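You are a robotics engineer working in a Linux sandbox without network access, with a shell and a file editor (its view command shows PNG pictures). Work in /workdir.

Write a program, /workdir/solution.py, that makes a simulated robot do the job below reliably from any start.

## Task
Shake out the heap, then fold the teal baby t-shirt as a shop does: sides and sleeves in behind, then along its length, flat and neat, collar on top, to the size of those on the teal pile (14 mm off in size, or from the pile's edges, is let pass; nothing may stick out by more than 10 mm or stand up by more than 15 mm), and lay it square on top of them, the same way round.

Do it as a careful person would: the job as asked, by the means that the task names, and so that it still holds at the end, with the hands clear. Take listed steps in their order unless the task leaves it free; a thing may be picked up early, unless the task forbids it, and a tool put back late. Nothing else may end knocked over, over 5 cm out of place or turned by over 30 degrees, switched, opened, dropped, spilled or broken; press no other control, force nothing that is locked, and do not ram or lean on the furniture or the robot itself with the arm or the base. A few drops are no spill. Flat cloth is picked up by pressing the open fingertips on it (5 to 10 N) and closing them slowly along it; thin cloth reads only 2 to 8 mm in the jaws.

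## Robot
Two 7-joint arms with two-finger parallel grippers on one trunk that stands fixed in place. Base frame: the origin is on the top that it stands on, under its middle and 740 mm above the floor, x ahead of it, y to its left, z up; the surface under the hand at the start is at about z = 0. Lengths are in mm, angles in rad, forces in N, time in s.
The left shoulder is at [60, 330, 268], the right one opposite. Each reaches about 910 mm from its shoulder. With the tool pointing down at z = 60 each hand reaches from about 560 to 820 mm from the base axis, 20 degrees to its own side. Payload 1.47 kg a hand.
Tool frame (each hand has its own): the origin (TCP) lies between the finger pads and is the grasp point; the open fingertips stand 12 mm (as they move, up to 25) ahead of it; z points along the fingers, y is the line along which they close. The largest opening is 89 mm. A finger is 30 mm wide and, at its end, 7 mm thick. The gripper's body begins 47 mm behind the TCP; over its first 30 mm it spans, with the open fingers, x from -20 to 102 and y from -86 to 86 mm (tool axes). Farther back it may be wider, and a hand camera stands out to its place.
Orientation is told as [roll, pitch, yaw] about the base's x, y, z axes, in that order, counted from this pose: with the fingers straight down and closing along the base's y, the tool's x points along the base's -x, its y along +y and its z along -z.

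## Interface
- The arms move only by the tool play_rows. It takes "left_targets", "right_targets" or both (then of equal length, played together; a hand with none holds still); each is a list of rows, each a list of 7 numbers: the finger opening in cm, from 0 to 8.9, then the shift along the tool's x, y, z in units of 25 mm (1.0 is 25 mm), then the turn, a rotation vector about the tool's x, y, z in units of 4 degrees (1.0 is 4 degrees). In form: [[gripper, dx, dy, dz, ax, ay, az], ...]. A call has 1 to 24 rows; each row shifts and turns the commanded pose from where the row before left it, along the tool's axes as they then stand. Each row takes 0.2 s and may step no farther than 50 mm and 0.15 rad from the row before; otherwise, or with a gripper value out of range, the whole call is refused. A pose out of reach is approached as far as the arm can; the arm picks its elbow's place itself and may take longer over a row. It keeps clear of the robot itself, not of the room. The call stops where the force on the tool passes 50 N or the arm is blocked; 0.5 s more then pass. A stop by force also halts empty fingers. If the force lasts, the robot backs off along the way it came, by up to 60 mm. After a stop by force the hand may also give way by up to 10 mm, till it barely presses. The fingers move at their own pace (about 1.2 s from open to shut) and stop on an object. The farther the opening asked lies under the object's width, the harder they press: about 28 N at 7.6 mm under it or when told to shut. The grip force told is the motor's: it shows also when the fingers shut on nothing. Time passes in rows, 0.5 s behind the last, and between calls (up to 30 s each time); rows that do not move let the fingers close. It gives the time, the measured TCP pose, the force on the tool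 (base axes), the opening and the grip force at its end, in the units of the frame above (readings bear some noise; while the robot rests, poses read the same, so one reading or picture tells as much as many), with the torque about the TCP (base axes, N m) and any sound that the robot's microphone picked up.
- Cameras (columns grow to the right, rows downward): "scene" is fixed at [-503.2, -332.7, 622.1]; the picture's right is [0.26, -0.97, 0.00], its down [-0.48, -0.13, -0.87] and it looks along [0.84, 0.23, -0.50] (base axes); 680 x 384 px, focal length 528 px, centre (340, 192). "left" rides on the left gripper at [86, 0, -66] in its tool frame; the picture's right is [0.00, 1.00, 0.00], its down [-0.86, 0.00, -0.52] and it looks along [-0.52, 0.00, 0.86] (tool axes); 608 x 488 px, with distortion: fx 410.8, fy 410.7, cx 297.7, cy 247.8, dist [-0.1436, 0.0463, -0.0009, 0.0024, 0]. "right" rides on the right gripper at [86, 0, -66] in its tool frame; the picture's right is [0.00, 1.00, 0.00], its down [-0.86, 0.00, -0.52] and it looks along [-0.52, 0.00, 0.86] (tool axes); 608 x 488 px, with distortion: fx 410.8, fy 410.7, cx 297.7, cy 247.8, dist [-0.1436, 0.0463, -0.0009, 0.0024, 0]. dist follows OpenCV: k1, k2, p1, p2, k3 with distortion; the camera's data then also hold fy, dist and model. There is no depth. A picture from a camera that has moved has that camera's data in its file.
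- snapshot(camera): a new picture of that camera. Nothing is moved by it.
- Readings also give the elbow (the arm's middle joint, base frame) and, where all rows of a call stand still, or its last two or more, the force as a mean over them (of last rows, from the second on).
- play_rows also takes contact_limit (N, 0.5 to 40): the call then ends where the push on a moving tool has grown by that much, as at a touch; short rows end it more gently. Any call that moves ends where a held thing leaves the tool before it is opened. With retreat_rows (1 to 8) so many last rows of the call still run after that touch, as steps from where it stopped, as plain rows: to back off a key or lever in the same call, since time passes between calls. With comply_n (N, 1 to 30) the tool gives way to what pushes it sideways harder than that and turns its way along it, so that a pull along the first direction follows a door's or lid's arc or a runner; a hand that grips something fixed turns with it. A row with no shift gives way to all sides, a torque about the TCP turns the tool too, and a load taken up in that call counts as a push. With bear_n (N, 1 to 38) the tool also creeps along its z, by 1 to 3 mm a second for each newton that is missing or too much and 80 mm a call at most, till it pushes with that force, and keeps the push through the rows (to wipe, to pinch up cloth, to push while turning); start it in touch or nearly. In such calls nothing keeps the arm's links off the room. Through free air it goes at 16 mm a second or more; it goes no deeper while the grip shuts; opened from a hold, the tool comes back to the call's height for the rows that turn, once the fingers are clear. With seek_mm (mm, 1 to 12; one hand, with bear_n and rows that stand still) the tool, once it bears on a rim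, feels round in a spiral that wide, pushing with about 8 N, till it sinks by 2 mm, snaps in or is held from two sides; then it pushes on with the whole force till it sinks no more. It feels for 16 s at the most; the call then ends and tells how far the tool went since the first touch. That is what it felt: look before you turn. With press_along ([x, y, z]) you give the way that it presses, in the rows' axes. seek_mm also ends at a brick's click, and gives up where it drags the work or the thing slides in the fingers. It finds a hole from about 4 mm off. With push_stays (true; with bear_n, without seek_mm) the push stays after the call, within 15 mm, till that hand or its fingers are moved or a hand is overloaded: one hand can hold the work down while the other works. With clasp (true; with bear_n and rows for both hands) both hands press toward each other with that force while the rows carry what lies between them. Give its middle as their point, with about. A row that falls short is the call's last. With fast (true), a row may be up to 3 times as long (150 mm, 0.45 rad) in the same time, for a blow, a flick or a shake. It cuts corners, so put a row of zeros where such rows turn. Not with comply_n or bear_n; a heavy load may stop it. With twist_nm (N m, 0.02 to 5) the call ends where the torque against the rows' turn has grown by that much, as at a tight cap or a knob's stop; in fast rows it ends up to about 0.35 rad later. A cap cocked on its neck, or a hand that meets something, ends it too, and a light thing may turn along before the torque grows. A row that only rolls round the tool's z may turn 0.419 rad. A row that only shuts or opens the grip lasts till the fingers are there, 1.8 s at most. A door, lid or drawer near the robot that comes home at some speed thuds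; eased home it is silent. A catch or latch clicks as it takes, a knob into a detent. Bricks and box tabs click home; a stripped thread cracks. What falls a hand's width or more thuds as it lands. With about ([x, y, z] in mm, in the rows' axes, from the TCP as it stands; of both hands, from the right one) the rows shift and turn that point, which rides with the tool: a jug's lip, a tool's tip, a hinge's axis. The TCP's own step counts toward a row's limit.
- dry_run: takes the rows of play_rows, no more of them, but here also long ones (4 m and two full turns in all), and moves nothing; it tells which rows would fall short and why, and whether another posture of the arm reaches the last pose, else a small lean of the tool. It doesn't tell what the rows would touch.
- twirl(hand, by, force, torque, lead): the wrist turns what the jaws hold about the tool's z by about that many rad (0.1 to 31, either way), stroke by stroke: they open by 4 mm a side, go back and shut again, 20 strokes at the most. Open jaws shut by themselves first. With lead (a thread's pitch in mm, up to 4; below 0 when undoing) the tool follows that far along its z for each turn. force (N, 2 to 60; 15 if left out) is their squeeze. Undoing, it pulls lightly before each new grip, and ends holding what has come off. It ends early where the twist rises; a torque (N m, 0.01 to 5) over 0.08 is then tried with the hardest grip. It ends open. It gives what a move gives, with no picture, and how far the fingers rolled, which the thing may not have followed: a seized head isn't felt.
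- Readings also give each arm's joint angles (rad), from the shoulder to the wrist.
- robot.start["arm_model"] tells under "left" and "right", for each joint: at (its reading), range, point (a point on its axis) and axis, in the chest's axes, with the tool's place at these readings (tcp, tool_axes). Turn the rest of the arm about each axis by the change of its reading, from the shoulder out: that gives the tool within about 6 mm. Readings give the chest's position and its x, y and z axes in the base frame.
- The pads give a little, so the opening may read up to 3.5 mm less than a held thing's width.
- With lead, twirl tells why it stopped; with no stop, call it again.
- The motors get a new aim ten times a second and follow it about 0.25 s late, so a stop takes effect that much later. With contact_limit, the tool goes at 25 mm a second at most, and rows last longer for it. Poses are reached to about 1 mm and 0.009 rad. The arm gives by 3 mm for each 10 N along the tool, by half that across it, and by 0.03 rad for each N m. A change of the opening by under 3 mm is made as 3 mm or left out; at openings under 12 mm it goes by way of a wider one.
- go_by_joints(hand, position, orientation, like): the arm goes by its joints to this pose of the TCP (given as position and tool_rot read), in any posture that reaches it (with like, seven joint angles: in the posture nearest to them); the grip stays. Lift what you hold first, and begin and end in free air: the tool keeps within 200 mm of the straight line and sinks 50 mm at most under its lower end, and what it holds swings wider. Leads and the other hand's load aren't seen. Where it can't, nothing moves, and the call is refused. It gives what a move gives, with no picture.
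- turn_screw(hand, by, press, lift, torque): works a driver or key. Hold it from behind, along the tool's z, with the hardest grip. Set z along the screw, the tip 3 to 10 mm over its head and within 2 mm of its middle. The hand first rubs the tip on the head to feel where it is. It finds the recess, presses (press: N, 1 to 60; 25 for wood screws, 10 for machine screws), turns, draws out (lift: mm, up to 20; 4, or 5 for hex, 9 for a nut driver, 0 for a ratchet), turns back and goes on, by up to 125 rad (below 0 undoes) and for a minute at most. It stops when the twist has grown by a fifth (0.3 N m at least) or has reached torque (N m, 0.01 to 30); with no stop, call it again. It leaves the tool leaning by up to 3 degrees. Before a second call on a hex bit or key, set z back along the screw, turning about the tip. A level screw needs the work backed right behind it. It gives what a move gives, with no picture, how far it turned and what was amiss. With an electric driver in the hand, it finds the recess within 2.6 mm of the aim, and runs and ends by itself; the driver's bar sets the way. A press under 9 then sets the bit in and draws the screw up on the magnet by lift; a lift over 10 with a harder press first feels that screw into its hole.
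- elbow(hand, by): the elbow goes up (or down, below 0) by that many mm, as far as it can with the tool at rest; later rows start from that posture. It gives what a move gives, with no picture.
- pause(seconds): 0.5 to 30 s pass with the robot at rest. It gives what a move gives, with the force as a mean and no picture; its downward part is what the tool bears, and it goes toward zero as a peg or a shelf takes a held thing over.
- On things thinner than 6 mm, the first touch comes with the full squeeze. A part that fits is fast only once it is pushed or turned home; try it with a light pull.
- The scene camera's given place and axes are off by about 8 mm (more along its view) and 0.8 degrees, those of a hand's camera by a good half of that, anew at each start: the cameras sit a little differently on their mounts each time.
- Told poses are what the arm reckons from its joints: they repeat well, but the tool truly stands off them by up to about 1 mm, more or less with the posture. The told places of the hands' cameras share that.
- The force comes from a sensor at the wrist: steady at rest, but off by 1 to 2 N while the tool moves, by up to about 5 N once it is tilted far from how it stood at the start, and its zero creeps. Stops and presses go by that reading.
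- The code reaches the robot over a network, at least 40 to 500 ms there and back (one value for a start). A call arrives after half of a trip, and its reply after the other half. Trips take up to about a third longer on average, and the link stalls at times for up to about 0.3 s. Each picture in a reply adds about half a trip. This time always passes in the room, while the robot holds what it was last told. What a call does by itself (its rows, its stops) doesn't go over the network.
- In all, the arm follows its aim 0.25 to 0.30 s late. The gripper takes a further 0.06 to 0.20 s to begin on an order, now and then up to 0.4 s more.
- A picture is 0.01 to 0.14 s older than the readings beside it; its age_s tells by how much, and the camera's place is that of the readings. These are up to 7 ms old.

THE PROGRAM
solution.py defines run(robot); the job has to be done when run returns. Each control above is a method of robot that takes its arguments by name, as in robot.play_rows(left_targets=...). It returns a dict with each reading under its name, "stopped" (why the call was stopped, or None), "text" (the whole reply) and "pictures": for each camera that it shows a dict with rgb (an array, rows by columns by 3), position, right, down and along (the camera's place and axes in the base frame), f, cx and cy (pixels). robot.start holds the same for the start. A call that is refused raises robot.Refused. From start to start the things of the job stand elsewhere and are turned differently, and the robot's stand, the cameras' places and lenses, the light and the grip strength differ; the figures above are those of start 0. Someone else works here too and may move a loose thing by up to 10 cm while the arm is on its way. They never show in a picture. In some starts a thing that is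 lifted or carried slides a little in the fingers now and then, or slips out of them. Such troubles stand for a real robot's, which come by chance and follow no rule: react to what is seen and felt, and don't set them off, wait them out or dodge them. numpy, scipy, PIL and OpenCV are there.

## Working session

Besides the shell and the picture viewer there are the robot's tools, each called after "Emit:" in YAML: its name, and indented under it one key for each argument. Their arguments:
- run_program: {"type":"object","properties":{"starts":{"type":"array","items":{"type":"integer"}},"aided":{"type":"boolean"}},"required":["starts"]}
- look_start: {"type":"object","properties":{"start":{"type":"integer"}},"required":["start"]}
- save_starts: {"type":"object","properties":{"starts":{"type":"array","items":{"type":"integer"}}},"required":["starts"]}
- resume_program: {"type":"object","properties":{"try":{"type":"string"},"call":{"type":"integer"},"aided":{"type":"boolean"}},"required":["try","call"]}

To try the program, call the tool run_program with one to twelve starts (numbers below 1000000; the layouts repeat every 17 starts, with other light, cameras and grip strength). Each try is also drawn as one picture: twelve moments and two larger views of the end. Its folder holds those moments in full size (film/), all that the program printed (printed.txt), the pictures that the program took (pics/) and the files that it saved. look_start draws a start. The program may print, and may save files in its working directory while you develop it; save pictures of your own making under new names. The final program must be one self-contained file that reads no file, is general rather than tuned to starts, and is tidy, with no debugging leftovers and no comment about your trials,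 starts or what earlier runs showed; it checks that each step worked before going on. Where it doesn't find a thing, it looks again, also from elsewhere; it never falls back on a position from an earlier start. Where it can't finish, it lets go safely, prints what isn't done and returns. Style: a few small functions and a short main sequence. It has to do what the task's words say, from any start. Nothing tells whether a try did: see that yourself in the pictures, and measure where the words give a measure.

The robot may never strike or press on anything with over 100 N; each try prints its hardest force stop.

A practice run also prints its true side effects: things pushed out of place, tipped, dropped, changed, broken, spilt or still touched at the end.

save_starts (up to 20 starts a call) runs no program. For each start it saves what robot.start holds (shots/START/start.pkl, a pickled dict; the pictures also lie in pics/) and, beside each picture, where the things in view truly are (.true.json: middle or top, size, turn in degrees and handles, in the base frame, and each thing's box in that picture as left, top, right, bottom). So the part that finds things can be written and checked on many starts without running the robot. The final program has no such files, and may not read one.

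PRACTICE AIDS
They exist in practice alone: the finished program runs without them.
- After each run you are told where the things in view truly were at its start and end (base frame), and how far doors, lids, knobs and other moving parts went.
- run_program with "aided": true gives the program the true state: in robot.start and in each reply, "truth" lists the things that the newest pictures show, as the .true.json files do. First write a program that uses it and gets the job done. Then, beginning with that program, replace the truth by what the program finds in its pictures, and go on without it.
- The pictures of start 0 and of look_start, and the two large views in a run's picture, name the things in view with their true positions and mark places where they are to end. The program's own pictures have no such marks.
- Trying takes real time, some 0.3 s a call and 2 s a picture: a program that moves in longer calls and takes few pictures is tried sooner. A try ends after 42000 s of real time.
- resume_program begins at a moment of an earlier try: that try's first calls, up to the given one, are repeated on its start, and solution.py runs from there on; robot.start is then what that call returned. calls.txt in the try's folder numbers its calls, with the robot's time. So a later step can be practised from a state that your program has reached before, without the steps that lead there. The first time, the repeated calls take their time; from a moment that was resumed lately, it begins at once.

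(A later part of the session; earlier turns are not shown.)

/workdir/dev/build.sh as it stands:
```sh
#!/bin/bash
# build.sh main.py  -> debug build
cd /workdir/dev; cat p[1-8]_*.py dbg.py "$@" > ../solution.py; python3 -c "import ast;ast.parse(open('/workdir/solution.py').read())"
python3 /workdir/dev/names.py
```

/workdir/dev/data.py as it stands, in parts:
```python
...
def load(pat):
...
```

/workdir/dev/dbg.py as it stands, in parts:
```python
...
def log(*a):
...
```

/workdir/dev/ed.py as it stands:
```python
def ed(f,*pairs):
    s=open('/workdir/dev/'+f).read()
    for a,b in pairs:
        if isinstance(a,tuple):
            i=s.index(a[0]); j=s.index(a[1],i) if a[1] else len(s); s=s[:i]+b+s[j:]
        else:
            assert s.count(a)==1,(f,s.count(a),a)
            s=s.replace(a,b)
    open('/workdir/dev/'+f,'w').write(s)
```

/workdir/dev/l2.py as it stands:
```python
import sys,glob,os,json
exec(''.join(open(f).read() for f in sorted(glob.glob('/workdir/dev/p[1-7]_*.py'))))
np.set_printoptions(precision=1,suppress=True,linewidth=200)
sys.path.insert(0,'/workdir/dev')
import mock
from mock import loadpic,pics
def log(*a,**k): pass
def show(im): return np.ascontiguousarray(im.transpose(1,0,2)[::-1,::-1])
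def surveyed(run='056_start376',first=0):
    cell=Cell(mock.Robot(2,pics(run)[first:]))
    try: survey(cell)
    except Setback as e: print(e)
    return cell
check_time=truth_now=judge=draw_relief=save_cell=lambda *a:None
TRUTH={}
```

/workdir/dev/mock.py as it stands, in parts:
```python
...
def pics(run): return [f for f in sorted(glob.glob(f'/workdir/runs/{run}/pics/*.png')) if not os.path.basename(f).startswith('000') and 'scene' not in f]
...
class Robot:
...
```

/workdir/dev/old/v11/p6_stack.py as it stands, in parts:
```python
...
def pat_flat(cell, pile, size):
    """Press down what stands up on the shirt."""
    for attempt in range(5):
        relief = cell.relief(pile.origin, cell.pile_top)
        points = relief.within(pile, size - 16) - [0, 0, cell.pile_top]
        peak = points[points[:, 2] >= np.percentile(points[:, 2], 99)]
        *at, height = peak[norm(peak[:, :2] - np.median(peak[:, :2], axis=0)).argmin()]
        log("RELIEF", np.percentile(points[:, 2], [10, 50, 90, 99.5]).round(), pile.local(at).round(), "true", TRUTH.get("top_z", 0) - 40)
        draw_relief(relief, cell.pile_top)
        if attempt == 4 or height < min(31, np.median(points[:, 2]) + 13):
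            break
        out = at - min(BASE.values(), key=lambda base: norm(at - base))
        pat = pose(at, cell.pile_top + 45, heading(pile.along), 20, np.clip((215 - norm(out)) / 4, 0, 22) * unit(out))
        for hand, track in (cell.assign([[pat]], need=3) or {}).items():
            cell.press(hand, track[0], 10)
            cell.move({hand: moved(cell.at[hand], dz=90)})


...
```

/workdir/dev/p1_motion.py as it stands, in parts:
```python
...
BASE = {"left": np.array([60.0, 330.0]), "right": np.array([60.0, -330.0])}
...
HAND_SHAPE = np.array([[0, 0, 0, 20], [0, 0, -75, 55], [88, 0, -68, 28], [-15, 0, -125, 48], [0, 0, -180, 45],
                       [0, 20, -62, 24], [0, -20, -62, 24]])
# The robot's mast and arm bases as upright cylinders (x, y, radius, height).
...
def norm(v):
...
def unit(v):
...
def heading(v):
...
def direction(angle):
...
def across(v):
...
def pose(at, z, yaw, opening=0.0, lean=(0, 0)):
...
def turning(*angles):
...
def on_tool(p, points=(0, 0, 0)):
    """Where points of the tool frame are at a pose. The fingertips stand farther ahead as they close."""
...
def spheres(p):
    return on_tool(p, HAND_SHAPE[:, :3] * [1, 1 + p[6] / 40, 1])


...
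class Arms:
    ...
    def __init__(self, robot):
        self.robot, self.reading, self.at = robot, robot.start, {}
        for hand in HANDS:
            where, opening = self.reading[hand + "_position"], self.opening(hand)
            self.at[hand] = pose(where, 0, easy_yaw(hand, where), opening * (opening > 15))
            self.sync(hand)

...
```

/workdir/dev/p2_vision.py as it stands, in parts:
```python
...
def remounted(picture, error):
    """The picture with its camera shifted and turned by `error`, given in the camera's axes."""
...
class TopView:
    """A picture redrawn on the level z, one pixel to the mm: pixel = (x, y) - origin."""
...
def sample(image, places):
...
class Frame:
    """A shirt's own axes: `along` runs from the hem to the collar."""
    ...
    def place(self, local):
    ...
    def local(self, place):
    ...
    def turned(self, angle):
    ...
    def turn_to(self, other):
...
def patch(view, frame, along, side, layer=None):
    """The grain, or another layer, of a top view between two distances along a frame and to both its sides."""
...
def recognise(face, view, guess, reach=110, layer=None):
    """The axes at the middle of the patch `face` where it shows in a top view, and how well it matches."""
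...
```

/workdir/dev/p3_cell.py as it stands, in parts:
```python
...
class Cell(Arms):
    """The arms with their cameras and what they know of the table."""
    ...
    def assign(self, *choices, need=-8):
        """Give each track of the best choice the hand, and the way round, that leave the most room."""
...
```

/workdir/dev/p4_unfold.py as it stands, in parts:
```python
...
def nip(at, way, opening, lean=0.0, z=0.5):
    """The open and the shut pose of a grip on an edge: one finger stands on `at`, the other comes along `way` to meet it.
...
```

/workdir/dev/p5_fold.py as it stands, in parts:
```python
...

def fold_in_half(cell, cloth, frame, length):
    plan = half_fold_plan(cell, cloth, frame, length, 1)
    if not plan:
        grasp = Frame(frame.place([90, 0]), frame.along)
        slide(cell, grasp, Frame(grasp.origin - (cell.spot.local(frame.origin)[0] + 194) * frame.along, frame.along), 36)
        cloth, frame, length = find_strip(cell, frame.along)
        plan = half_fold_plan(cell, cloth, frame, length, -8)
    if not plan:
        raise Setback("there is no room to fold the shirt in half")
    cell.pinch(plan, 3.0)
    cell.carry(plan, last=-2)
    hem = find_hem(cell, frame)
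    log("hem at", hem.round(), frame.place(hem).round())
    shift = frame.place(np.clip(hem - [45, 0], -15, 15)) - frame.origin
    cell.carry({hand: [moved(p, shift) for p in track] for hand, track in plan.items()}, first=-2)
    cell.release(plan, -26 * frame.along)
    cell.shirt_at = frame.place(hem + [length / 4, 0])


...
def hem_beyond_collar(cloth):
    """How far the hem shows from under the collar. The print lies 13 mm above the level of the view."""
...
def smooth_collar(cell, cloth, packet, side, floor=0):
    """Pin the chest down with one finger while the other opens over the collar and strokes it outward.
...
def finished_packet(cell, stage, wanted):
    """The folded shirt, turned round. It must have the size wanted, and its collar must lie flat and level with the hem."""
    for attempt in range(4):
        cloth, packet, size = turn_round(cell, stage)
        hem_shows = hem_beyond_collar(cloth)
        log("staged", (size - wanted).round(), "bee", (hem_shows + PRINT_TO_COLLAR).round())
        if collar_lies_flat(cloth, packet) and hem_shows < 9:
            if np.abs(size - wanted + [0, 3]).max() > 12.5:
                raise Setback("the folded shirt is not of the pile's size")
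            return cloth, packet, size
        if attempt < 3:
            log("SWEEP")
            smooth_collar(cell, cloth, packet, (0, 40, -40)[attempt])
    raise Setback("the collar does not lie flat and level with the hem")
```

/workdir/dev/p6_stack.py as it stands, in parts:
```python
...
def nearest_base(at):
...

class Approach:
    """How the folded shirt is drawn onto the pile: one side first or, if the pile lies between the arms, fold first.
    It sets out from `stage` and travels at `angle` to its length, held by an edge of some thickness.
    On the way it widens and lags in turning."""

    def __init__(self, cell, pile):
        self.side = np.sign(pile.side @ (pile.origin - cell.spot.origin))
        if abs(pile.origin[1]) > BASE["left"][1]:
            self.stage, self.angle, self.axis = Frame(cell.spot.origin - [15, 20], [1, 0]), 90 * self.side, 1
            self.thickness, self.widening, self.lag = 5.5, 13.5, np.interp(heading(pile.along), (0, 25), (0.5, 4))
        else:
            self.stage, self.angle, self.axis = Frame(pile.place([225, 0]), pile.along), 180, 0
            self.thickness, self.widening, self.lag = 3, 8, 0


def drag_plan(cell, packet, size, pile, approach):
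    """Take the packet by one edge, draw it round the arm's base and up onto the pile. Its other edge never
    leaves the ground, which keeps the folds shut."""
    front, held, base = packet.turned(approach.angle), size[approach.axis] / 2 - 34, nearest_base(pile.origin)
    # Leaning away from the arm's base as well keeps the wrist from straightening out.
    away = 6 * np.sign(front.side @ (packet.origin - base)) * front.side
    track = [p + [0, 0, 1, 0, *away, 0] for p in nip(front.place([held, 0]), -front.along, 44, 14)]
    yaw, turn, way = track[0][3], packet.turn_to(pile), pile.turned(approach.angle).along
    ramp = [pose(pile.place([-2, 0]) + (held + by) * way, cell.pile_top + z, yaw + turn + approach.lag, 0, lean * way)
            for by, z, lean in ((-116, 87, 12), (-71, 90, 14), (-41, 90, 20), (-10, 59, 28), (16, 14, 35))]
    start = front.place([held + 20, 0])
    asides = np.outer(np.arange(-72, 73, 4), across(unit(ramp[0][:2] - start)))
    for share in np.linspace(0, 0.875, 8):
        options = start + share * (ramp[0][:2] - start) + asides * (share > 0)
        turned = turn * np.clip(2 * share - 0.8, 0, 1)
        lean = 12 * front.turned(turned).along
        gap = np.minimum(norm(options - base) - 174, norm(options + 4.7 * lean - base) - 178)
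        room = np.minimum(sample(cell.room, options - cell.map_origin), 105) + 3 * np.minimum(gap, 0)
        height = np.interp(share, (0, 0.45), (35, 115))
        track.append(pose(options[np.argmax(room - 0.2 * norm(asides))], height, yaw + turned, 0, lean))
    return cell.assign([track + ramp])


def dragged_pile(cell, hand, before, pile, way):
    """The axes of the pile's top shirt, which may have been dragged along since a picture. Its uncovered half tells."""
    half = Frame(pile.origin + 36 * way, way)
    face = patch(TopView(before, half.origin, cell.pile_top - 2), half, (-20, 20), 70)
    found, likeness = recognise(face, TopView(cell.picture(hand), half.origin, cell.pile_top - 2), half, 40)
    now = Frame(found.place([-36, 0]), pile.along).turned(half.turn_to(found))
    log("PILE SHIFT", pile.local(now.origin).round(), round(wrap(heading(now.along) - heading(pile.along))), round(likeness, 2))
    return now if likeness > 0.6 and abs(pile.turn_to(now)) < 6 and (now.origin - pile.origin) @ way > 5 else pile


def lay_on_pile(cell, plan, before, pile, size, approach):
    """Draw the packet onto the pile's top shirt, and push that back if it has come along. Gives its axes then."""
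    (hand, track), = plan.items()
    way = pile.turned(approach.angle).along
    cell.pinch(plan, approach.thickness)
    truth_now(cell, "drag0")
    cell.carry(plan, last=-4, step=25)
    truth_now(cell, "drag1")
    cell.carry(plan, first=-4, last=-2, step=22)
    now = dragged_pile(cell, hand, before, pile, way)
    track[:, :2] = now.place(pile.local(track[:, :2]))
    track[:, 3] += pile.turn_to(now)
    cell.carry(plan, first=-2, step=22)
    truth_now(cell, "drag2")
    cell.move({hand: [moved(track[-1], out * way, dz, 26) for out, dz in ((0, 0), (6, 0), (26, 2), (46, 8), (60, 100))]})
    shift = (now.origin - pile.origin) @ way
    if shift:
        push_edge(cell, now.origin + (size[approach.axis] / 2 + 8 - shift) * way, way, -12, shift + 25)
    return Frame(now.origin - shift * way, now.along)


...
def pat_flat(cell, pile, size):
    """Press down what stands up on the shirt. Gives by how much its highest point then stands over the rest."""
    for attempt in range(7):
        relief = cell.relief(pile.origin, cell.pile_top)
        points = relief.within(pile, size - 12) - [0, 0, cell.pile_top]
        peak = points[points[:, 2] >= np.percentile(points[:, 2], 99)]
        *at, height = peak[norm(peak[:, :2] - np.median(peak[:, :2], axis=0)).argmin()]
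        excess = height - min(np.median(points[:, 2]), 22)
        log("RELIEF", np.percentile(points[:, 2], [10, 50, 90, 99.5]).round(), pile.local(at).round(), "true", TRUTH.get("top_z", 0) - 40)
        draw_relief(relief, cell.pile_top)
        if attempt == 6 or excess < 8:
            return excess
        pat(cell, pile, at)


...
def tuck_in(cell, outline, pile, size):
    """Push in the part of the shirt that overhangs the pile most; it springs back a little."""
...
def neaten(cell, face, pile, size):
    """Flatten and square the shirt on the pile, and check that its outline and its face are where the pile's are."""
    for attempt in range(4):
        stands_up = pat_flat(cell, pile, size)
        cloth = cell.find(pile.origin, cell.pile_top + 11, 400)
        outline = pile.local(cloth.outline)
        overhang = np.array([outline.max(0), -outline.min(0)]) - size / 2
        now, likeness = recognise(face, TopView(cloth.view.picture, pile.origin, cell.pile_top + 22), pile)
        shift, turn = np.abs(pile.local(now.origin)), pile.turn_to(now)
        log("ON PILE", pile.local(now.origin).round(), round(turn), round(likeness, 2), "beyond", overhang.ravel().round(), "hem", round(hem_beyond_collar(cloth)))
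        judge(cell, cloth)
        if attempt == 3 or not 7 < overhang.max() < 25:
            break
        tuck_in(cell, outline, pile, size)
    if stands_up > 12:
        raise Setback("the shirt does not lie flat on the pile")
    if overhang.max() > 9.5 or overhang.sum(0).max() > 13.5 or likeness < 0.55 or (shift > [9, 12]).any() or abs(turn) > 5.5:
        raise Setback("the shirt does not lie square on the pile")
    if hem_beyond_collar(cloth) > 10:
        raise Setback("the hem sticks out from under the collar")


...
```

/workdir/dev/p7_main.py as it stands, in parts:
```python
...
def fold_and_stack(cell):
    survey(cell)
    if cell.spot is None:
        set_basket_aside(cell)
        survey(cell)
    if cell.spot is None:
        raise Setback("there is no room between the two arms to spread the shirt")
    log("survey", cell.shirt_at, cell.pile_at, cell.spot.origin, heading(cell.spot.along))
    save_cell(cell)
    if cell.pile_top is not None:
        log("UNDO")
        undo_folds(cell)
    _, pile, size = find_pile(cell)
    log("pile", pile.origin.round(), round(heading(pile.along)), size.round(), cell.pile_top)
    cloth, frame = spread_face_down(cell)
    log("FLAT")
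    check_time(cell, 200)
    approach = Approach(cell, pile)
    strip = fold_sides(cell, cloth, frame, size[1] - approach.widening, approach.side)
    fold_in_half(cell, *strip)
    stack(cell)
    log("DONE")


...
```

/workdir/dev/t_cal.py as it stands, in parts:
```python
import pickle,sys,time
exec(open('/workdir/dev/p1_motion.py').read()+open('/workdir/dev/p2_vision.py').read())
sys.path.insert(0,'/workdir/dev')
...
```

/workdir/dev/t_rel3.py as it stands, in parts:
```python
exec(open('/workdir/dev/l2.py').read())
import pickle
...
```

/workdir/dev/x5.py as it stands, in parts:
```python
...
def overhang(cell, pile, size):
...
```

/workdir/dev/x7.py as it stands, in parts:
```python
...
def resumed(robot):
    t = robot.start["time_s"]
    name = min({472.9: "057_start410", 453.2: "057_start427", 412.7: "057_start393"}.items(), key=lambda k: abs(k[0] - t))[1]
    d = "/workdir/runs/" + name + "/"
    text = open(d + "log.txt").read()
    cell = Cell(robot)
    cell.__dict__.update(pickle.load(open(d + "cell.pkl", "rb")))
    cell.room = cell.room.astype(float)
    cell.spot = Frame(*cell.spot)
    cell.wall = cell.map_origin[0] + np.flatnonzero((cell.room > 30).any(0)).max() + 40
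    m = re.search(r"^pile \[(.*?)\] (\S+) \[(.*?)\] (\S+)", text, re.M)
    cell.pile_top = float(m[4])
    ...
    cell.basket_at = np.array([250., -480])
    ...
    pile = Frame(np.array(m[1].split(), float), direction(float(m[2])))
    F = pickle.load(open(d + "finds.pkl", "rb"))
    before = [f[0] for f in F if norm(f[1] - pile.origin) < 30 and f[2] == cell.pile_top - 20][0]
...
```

View /workdir/tmp/t.png

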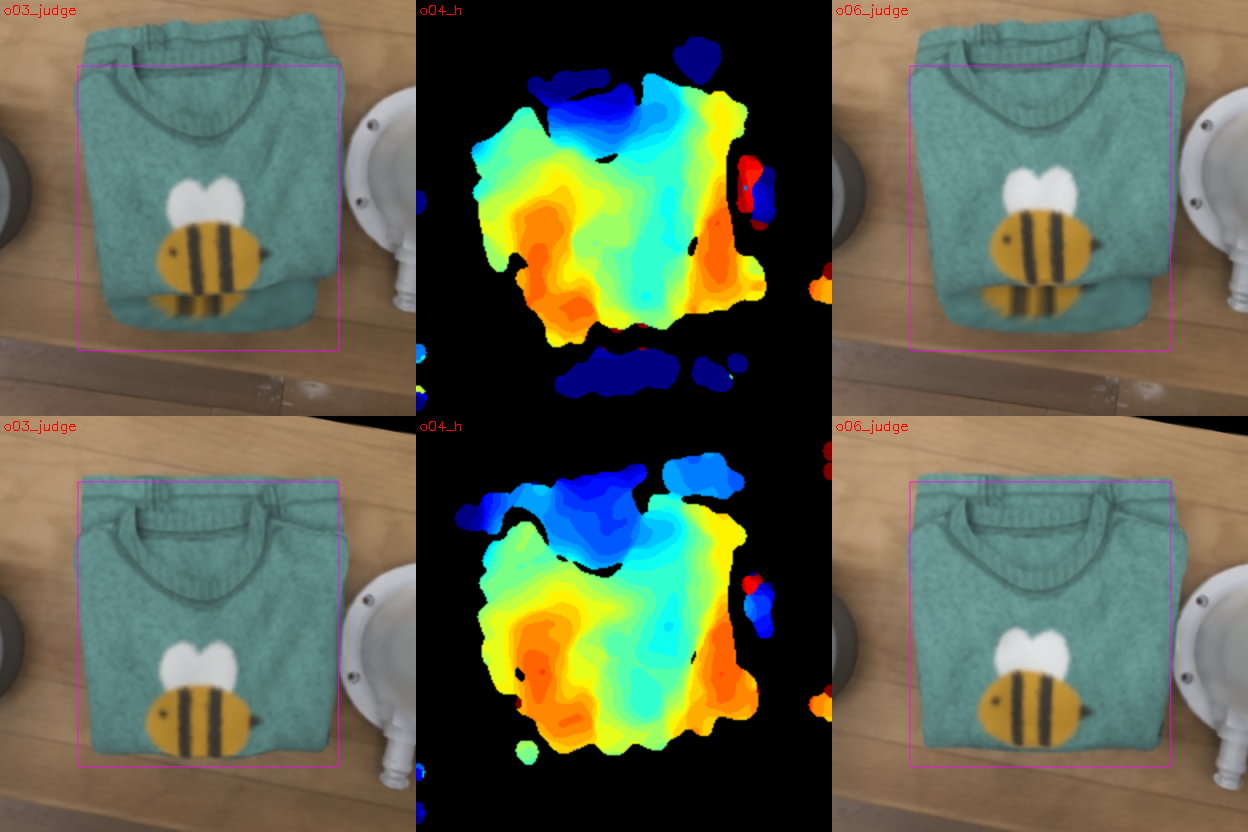

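```bash
cd /workdir; grep -h -A5 "PILE SHIFT" runs/05[0-3]*/log.txt | grep -E "PILE|T   piles" | cut -c1-80 | paste - - | head -30; cat > dev/t_ps.py <<'E'
exec(open('/workdir/dev/l2.py').read())
import pickle,re
ims=[]
for run,src in [('057_start410',)*2,('057_start427',)*2]+[(f'0{n}_start427','057_start427') for n in range(58,63)]:
    d='/workdir/runs/'+src+'/'; text=open(d+'log.txt').read(); C=pickle.load(open(d+'cell.pkl','rb'))
    m=re.search(r"^pile \[(.*?)\] (\S+) \[(.*?)\] (\S+)",text,re.M); top=float(m[4]); pile=Frame(np.array(m[1].split(),float),direction(float(m[2])))
    before=[f[0] for f in pickle.load(open(d+'finds.pkl','rb')) if norm(f[1]-pile.origin)<30 and f[2]==top-20][0]
    P=[p for p in map(loadpic,[f for f in pics(run) if 'right' in f]) if p['position'][2]<260]
    p=remounted(P[0],C['mount']['right']); way=-pile.along; out=[]
    for at,w in ((36,70),(48,60),(52,50)):
        half=Frame(pile.origin+at*way,way)
        face=patch(TopView(before,half.origin,top-2),half,(-20,20),w); v=TopView(p,half.origin,top-2)
        found,l=recognise(face,v,half,40); now=Frame(found.place([-at,0]),pile.along).turned(half.turn_to(found))
        out.append((pile.local(now.origin).round().tolist(),round(pile.turn_to(now)),round(l,2)))
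    print(run,out); ims.append(show(v.rgb[200:460,200:460,::-1]))
cv2.imwrite('/workdir/tmp/t.png',np.hstack(ims))
E
python3 dev/t_ps.py
```

```text
PILE SHIFT [ -6. -29.] -4 0.76	PILE SHIFT [ -2. -27.] -4 0.77
T   piles [([166, -554, 30], -20), ([186, -537, 10], -19)]	PILE SHIFT [ 2. -1.] 0 0.57
T   piles [([245, -573, 30], -9), ([253, -578, 10], -11)]	PILE SHIFT [ 5. -9.] -11 0.49
T   piles [([184, -528, 30], 27), ([189, -517, 10], 24)]	PILE SHIFT [ 2. -1.] -1 0.78
T   piles [([178, -530, 30], -17), ([186, -537, 10], -19)]	PILE SHIFT [-25.  25.] -15 0.38
T   piles [([218, -594, 30], -21), ([226, -598, 10], -23)]	PILE SHIFT [ 2. -1.] -1 0.51
T   piles [([179, -545, 30], -28), ([187, -547, 10], -30)]	PILE SHIFT [ 1. -1.] 0 0.67
T   piles [([202, -480, 30], -6), ([210, -483, 10], -9)]	PILE SHIFT [3. 4.] -19 0.36
T   piles [([167, -495, 30], -19), ([175, -500, 10], -22)]	PILE SHIFT [ -1. -16.] -2 0.68
T   piles [([179, -548, 30], -6), ([191, -534, 10], -7)]	PILE SHIFT [ 7. 40.] -13 0.37
T   piles [([180, -533, 30], -4), ([191, -530, 10], -7)]	PILE SHIFT [ 2. -0.] -1 0.38
T   piles [([193, -559, 30], -8), ([202, -564, 10], -11)]	PILE SHIFT [ 1. -1.] -1 0.51
T   piles [([126, -529, 30], -30), ([134, -530, 10], -32)]	PILE SHIFT [ 1. -1.] -1 0.73
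T   piles [([233, -581, 30], 37), ([235, -574, 10], 34)]	
057_start410 [([-1.0, 2.0], 2, 0.78), ([-1.0, 1.0], 1, 0.87), ([-1.0, 1.0], 1, 0.9)]
057_start427 [([-7.0, 7.0], 9, 0.65), ([-4.0, 4.0], 5, 0.73), ([-2.0, 2.0], 2, 0.75)]
058_start427 [([1.0, 0.0], 0, 0.57), ([2.0, -1.0], -1, 0.68), ([2.0, -1.0], -1, 0.76)]
059_start427 [([0.0, 0.0], 0, 0.57), ([1.0, -1.0], -1, 0.67), ([2.0, -1.0], -1, 0.76)]
060_start427 [([-13.0, -3.0], -1, 0.51), ([-12.0, -1.0], 2, 0.38), ([-11.0, -2.0], 1, 0.36)]
061_start427 [([-32.0, 1.0], -7, 0.68), ([-29.0, -0.0], -10, 0.71), ([-28.0, -1.0], -10, 0.67)]
062_start427 [([0.0, 0.0], 0, 0.61), ([2.0, -3.0], -3, 0.7), ([2.0, -3.0], -3, 0.73)]
```

View /workdir/tmp/t.png

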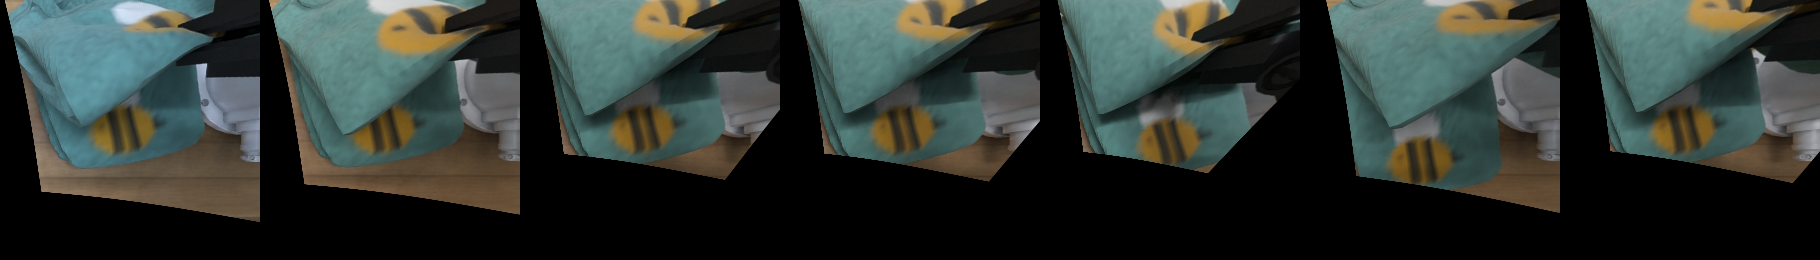

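```bash
cd /workdir; grep "SETBACK stopped" runs/057_start393/log.txt | head -1 | grep -o "right_joint angles: \[[^]]*\]"; PYTHONPATH=/workdir/dev python3 - <<'E'
from ed import ed
ed('p6_stack.py',
(("class Approach:","def dragged_pile"),'''class Approach:
    """How the folded shirt is drawn onto the pile: one side first or, if the pile lies between the arms, fold first.
    It sets out from `stage` at `angle` to its length, held by an edge of some `thickness`, and climbs a `ramp` of
    (distance, height, lean) to `aim`. On the way it widens, its top layer creeps back and it lags in turning."""

    def __init__(self, cell, pile):
        self.side = np.sign(pile.side @ (pile.origin - cell.spot.origin))
        self.fold_first = abs(pile.origin[1]) < BASE["left"][1]
        if self.fold_first:
            self.stage, self.angle, self.axis = Frame(pile.place([225, 0]), pile.along), 180, 0
            self.thickness, self.widening, self.creep, self.lag = 3, 8, 8, 0
            self.ramp = (-116, 62, 25), (-71, 62, 30), (-41, 60, 35), (-13, 40, 35), (12, 14, 35)
            self.aim = pile.place([-2, 4 * self.side])
        else:
            self.stage, self.angle, self.axis = Frame(cell.spot.origin - [15, 20], [1, 0]), 90 * self.side, 1
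            self.thickness, self.widening, self.creep, self.lag = 5.5, 13.5, 0, np.interp(heading(pile.along), (0, 25), (0.5, 4))
            self.ramp = (-116, 87, 12), (-71, 90, 14), (-41, 90, 20), (-10, 59, 28), (16, 14, 35)
            self.aim = pile.place([-2, 0])


def drag_plan(cell, packet, size, pile, approach):
    """Take the packet by one edge, draw it round the arm's base and up onto the pile. Its other edge never
    leaves the ground, which keeps the folds shut."""
    front, held, base = packet.turned(approach.angle), size[approach.axis] / 2 - 34, nearest_base(pile.origin)
    # Leaning away from the arm's base as well keeps the wrist from straightening out.
    away = 6 * np.sign(front.side @ (packet.origin - base)) * front.side
    track = [p + [0, 0, 1, 0, *away, 0] for p in nip(front.place([held, 0]), -front.along, 44, 14)]
    yaw, turn, way, kept = track[0][3], packet.turn_to(pile), pile.turned(approach.angle).along, away * approach.fold_first
    ramp = [pose(approach.aim + (held + by) * way, cell.pile_top + z, yaw + turn + approach.lag, 0, lean * way + kept)
            for by, z, lean in approach.ramp]
    start = front.place([held + 20, 0])
    asides = np.outer(np.arange(-72, 73, 4), across(unit(ramp[0][:2] - start)))
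    for share in np.linspace(0, 0.875, 8):
        options = start + share * (ramp[0][:2] - start) + asides * (share > 0 and not approach.fold_first)
        turned = turn * np.clip(2 * share - 0.8, 0, 1)
        lean = approach.ramp[0][2] * front.turned(turned).along + kept
        gap = np.minimum(norm(options - base) - 174, norm(options + 4.7 * lean - base) - 178)
        room = np.minimum(sample(cell.room, options - cell.map_origin), 105) + 3 * np.minimum(gap, 0)
        height = np.interp(share, (0, 0.45), (35, ramp[0][2] - 10))
        track.append(pose(options[np.argmax(room - 0.2 * norm(asides))], height, yaw + turned, 0, lean))
    return cell.assign([track + ramp])


'''),
(("    now = Frame(found.place([-36, 0])","def lay_on_pile"),'''    now = Frame(found.place([-36, 0]), pile.along).turned(np.clip(half.turn_to(found), -4, 4))
    ahead, aside = Frame(pile.origin, way).local(now.origin)
    log("PILE SHIFT", pile.local(now.origin).round(), round(half.turn_to(found)), round(likeness, 2))
    return now if likeness > 0.5 and ahead > 5 + abs(aside) else pile


'''),
("        if attempt == 6 or excess < 8:","        if attempt == 6 or excess < 8 + 0.6 * attempt:"),
("""    for attempt in range(4):
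        stands_up""","""    for attempt in range(5):
        stands_up"""),
("""        shift, turn = np.abs(pile.local(now.origin)), pile.turn_to(now)
""","""        shift, turn, hem_shows = np.abs(pile.local(now.origin)), pile.turn_to(now), hem_beyond_collar(cloth)
"""),
("""        if attempt == 3 or not 7 < overhang.max() < 25:
            break
        tuck_in(cell, outline, pile, size)
""","""        if attempt < 4 and hem_shows > 10:
            smooth_collar(cell, cloth, pile, 0, cell.pile_top)
        elif attempt < 4 and 7 < overhang.max() < 25:
            tuck_in(cell, outline, pile, size)
        else:
            break
"""),
("    if hem_beyond_collar(cloth) > 10:\n        raise","    if hem_shows > 10:\n        raise"))
ed('p5_fold.py',
("def fold_in_half(cell, cloth, frame, length):","def fold_in_half(cell, cloth, frame, length, beyond):\n    \"\"\"Lay the collar on the hem, or some mm beyond it.\"\"\""),
("np.clip(hem - [45, 0], -15, 15))","np.clip(hem - [45 + beyond, 0], -15, 15))"))
ed('p7_main.py',("fold_in_half(cell, *strip)","fold_in_half(cell, *strip, approach.creep)"))
E
dev/build.sh m16.py; cat dev/m16.py; cat dev/smoke.sh; grep -n -i "leaflet" runs/057_start427/log.txt | head -3
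```

```text
right_joint angles: [0.78, -0.267, 0.281, 3.03, -0.539, 0.375, -0.058]
UNTIL = 1500
cd /workdir; python3 dev/mock.py 10 022_start10:0~8,8,8,9,9,10,11,12,13,13,14,15,16,18 025_start10:1,9,8,7 024_start10:12,13,12,13,12,13; grep -v "  mv" tmp/mock/log.txt | cut -c1-200 | tail -${1:-12}
```

```bash
cd /workdir; cat > tmp/a.py <<'E'
exec(open('/workdir/dev/l2.py').read())
import pickle
F=pickle.load(open('/workdir/runs/057_start427/finds.pkl','rb'))
ims=[]
for i,f in enumerate(F):
    v=TopView(f[0],np.array([420,240]),2,(60,60))
    if v.seen.mean()>0.3:
        im=show(cv2.resize(v.rgb[...,::-1],(240,240))); cv2.putText(im,str(i),(5,20),0,0.6,(0,0,255)); cv2.drawMarker(im,(160,174),(0,255,0)); ims.append(im)
cv2.imwrite('/workdir/tmp/t.png',np.hstack(ims))
E
python3 tmp/a.py
```

```text
(no output)
```

View /workdir/tmp/t.png

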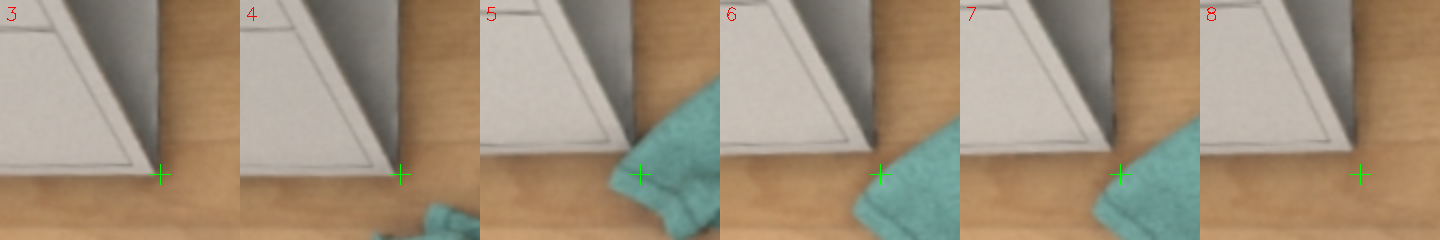

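```bash
cd /workdir; awk '/^WAY two tips/,/^find/' runs/057_start427/log.txt | cut -c1-220; grep "^survey" runs/057_start4*/log.txt runs/057_start393/log.txt| cut -c1-150
```

```text
WAY two tips
  mv swing left [270, 206, 245, 108, 0, 0, 30] dt6.6 J[0.5, -0.8, 0.0, 2.6, 0.0, 1.4, -0.7] 
  mv swing right [388, -148, 245, 288, 0, 0, 30] dt3.1 J[0.5, -0.3, -0.0, 2.3, -0.0, 1.2, -1.4] 
  mv t=206.7 real=531 l cmd[270, 206, 106, 108, 0, 0, 30] got[270, 205, 131] yaw109 w29.9 F[0, 0, 0] r cmd[388, -148, 106, 288, 0, 0, 30] got[388, -148, 130] yaw-72 w30.4 F[0, 0, 0] 
  mv t=210.7 real=569 r cmd[386, -141, 0, 288, 0, 0, 0] got[387, -141, 27] yaw-72 w3.9 F[1, -2, 5] l cmd[273, 198, 0, 108, 0, 0, 0] got[273, 197, 27] yaw109 w5.2 F[0, 1, 3] 
  mv t=214.4 real=642 r cmd[336, -164, 314, 280, 0, 0, 0] got[336, -164, 338] yaw-80 w3.9 F[0, 0, 0] l cmd[272, 204, 314, 100, 0, 0, 0] got[272, 204, 337] yaw100 w4.4 F[0, 0, 0] 
  mv t=217.5 real=701 r cmd[336, -164, 314, 280, 0, 0, 0] got[336, -164, 338] yaw-80 w3.9 F[0, 0, 0] l cmd[272, 204, 314, 100, 0, 0, 0] got[272, 204, 338] yaw100 w4.4 F[0, 0, -1] 
  mv t=221.2 real=766 r cmd[403, -152, 6, 280, 0, 0, 0] got[403, -152, 30] yaw-80 w3.9 F[0, 0, 0] l cmd[339, 216, 6, 100, 0, 0, 0] got[339, 215, 30] yaw100 w4.4 F[0, 0, 0] 
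  mv t=223.7 real=798 r cmd[425, -148, 116, 280, 0, 0, 24] got[425, -149, 142] yaw-80 w23.9 F[0, 0, 0] l cmd[360, 219, 116, 100, 0, 0, 24] got[361, 220, 142] yaw100 w23.7 F[0, 0, 0] 
  mv t=225.3 real=800 l cmd[360, 219, 245, 100, 0, 0, 24] got[360, 220, 269] yaw100 w23.7 F[0, 0, -1] r cmd[425, -148, 245, 280, 0, 0, 24] got[424, -149, 269] yaw-80 w23.9 F[0, 0, 0] 
  mv swing left [250, 20, 417, 180, -20, 0, 89] dt3.6 J[1.1, -0.5, 0.2, 1.9, -0.3, 1.5, 1.2] 
  mv swing right [260, -460, 328, 180, 0, 0, 89] dt2.3 J[-0.6, -0.8, -0.0, 2.3, 0.0, 1.6, -0.6] 
  mv t=232.8 real=806 l cmd[250, 20, 417, 180, -20, 0, 89] got[246, 20, 428] yaw180 w88.9 F[0, 0, 0] r cmd[260, -460, 328, 180, 0, 0, 89] got[260, -460, 340] yaw180 w88.9 F[0, 0, 0] 
   truth [[155, -99, 2], [149, 158, 11], [349, 229, 11], [395, -162, 10]] [289, 32, 7] 0.69 top 35.0 corners [[149, 158, 11], [155, -99, 2], [409, -162, 11], [358, 230, 7]]
find 5 [274.  32.] 66324 whole  hem None misfit 6.1
runs/057_start410/log.txt:survey [ 73.32418823 148.01263428] [  44.84094238 -183.97290039] [304.  20.] 10.0
runs/057_start410/log.txt:survey [  31.52528381 -183.10949707] [  49.91840459 -176.06074035] [310.  20.] 10.0
runs/057_start427/log.txt:survey [ 74.88613892 148.7131958 ] [  44.98649597 -182.41894531] [304.  20.] 10.0
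runs/057_start427/log.txt:survey [  25.6913147  -180.05737305] [  50.43661231 -175.17911625] [312.  20.] 10.0
runs/057_start427/log.txt:survey [  26.35494995 -182.12786865] [  50.43661231 -175.17911625] [308.  40.] 10.0
runs/057_start427/log.txt:survey [  25.48355103 -180.6953125 ] [  50.43661231 -175.17911625] [312.  20.] 10.0
runs/057_start427/log.txt:survey [  26.15872192 -181.46203613] [  50.43661231 -175.17911625] [312.  20.] 10.0
runs/057_start444/log.txt:survey [ 75.  146.5] [  46.91508484 -183.37609863] [308.  20.] 10.0
runs/057_start444/log.txt:survey [306.04830933  15.53265381] [  46.91107178 -182.6942749 ] [300.  40.] 10.0
runs/057_start393/log.txt:survey [ 73.87445068 150.64520264] [  43.6672821  -181.17047119] [306.  20.] 10.0
runs/057_start393/log.txt:survey [ 272.02963257 -129.0345459 ] [  43.81112671 -181.55401611] [302.  40.] 10.0
```

```bash
cd /workdir; cat > dev/t_replay.py <<'E'
exec(open('/workdir/dev/l2.py').read())
OUT=[]
def log(*a):
    if str(a[0]).startswith('  assign'): OUT.append((int(a[0].split()[-1]),a[1]))
    elif a[0] in('WAY','FLAT','DONE','SWEEP','TUCK'): OUT.append(a[-1] if a[0]=='WAY' else a[0])
narrow=lambda p: on_tool(p, np.c_[HAND_SHAPE[:,0], np.sign(HAND_SHAPE[:,1])*(20+p[6]/2), HAND_SHAPE[:,2]])
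wide=lambda p: on_tool(p, np.c_[HAND_SHAPE[:,0], np.sign(HAND_SHAPE[:,1])*(46+p[6]/5), HAND_SHAPE[:,2]])
for run in sys.argv[1:]:
    R=[]
    for spheres in (narrow,wide):
        OUT=[]; s=int(run.split('start')[1])%17
        cell=Cell(mock.Robot(s,pics(run)))
        try: fold_and_stack(cell)
        except Exception as e: OUT.append(str(e)[:40])
        R.append(OUT)
    print(run[9:],' '.join(a if isinstance(a,str) else str(a[0])+('' if a[0]==b[0] else '>%s'%b[0])+('' if a[1]==b[1] else '*') for a,b in zip(*R)),flush=True)
E
(timeout 560 python3 dev/t_replay.py 057_start427 057_start410 057_start393 054_start374 054_start375 054_start377 054_start378 > tmp/r1.txt 2>&1 &  timeout 560 python3 dev/t_replay.py 054_start380 054_start383 054_start385 054_start386 054_start388 054_start389 054_start390 056_start379 056_start381 056_start384 056_start387 > tmp/r2.txt 2>&1; wait); cat tmp/r1.txt tmp/r2.txt
```

```text
427 31 one tip 26>15* two tips 10 collar 8 hem FLAT 16 -6* 2 73>74 9 15 15 the cloth is not to be seen
410 32 one tip 24>12* two tips -2 across 14 collar -1 hem FLAT 22 8 -2 67 2 70 7 15 15 15 the pile's height cannot be seen
393 30 one tip 26>11 two tips 11 collar 10 hem FLAT 31>26 -6* 2 73 8 the pile's height cannot be seen
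374 16 one tip 28 two tips 26>14 collar FLAT 4* 7* -9 19 2 21>22 SWEEP 82>71 SWEEP 79>68 SWEEP 88 17 56 46 56 TUCK 12 32 56 56 56 DONE
375 15 one tip 13 two tips 17>14* collar FLAT 8 8 -16>-14 21 2 25 10 0 58 34 TUCK 11 34 TUCK 11 34 DONE
380 19 one tip 29 two tips 18>15* collar 9 hem FLAT 17>14* 16* -5>-21 19 2 21>22 11 33 37 12 31 31 31 31 31 31 12 31 31 31 31 31 31 12 31 31 31 31 31 31 12 31 31 31 31 31 31 the shirt does not lie flat on the pile
383 17 one tip 27 two tips 23>12* collar FLAT 11 12 -3>-18 20 2 24>25 10 56 56 56 DONE
385 18 one tip 23 two tips 24>13 collar FLAT 5* 7* -14>-29 19 2 23>24 SWEEP 71>59 the cloth is not to be seen
386 18 one tip 29 two tips 16>13 collar FLAT 4 2 -23>-39 20 2 21>22 16 55 31 52 DONE
```

```bash
cd /workdir; PYTHONPATH=/workdir/dev python3 - <<'E'
from ed import ed
ed('p1_motion.py',("[0, 20, -62, 24], [0, -20, -62, 24]","[0, 46, -62, 24], [0, -46, -62, 24]"),("[1, 1 + p[6] / 40, 1]","[1, 1 + p[6] / 230, 1]"))
E
dev/build.sh m16.py; df -h /workdir | tail -1; free -g | head -2
```

```text
/dev/vda        252G  7.1G   75G   9% /
               total        used        free      shared  buff/cache   available
Mem:               3           0           3           0           0           3
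```

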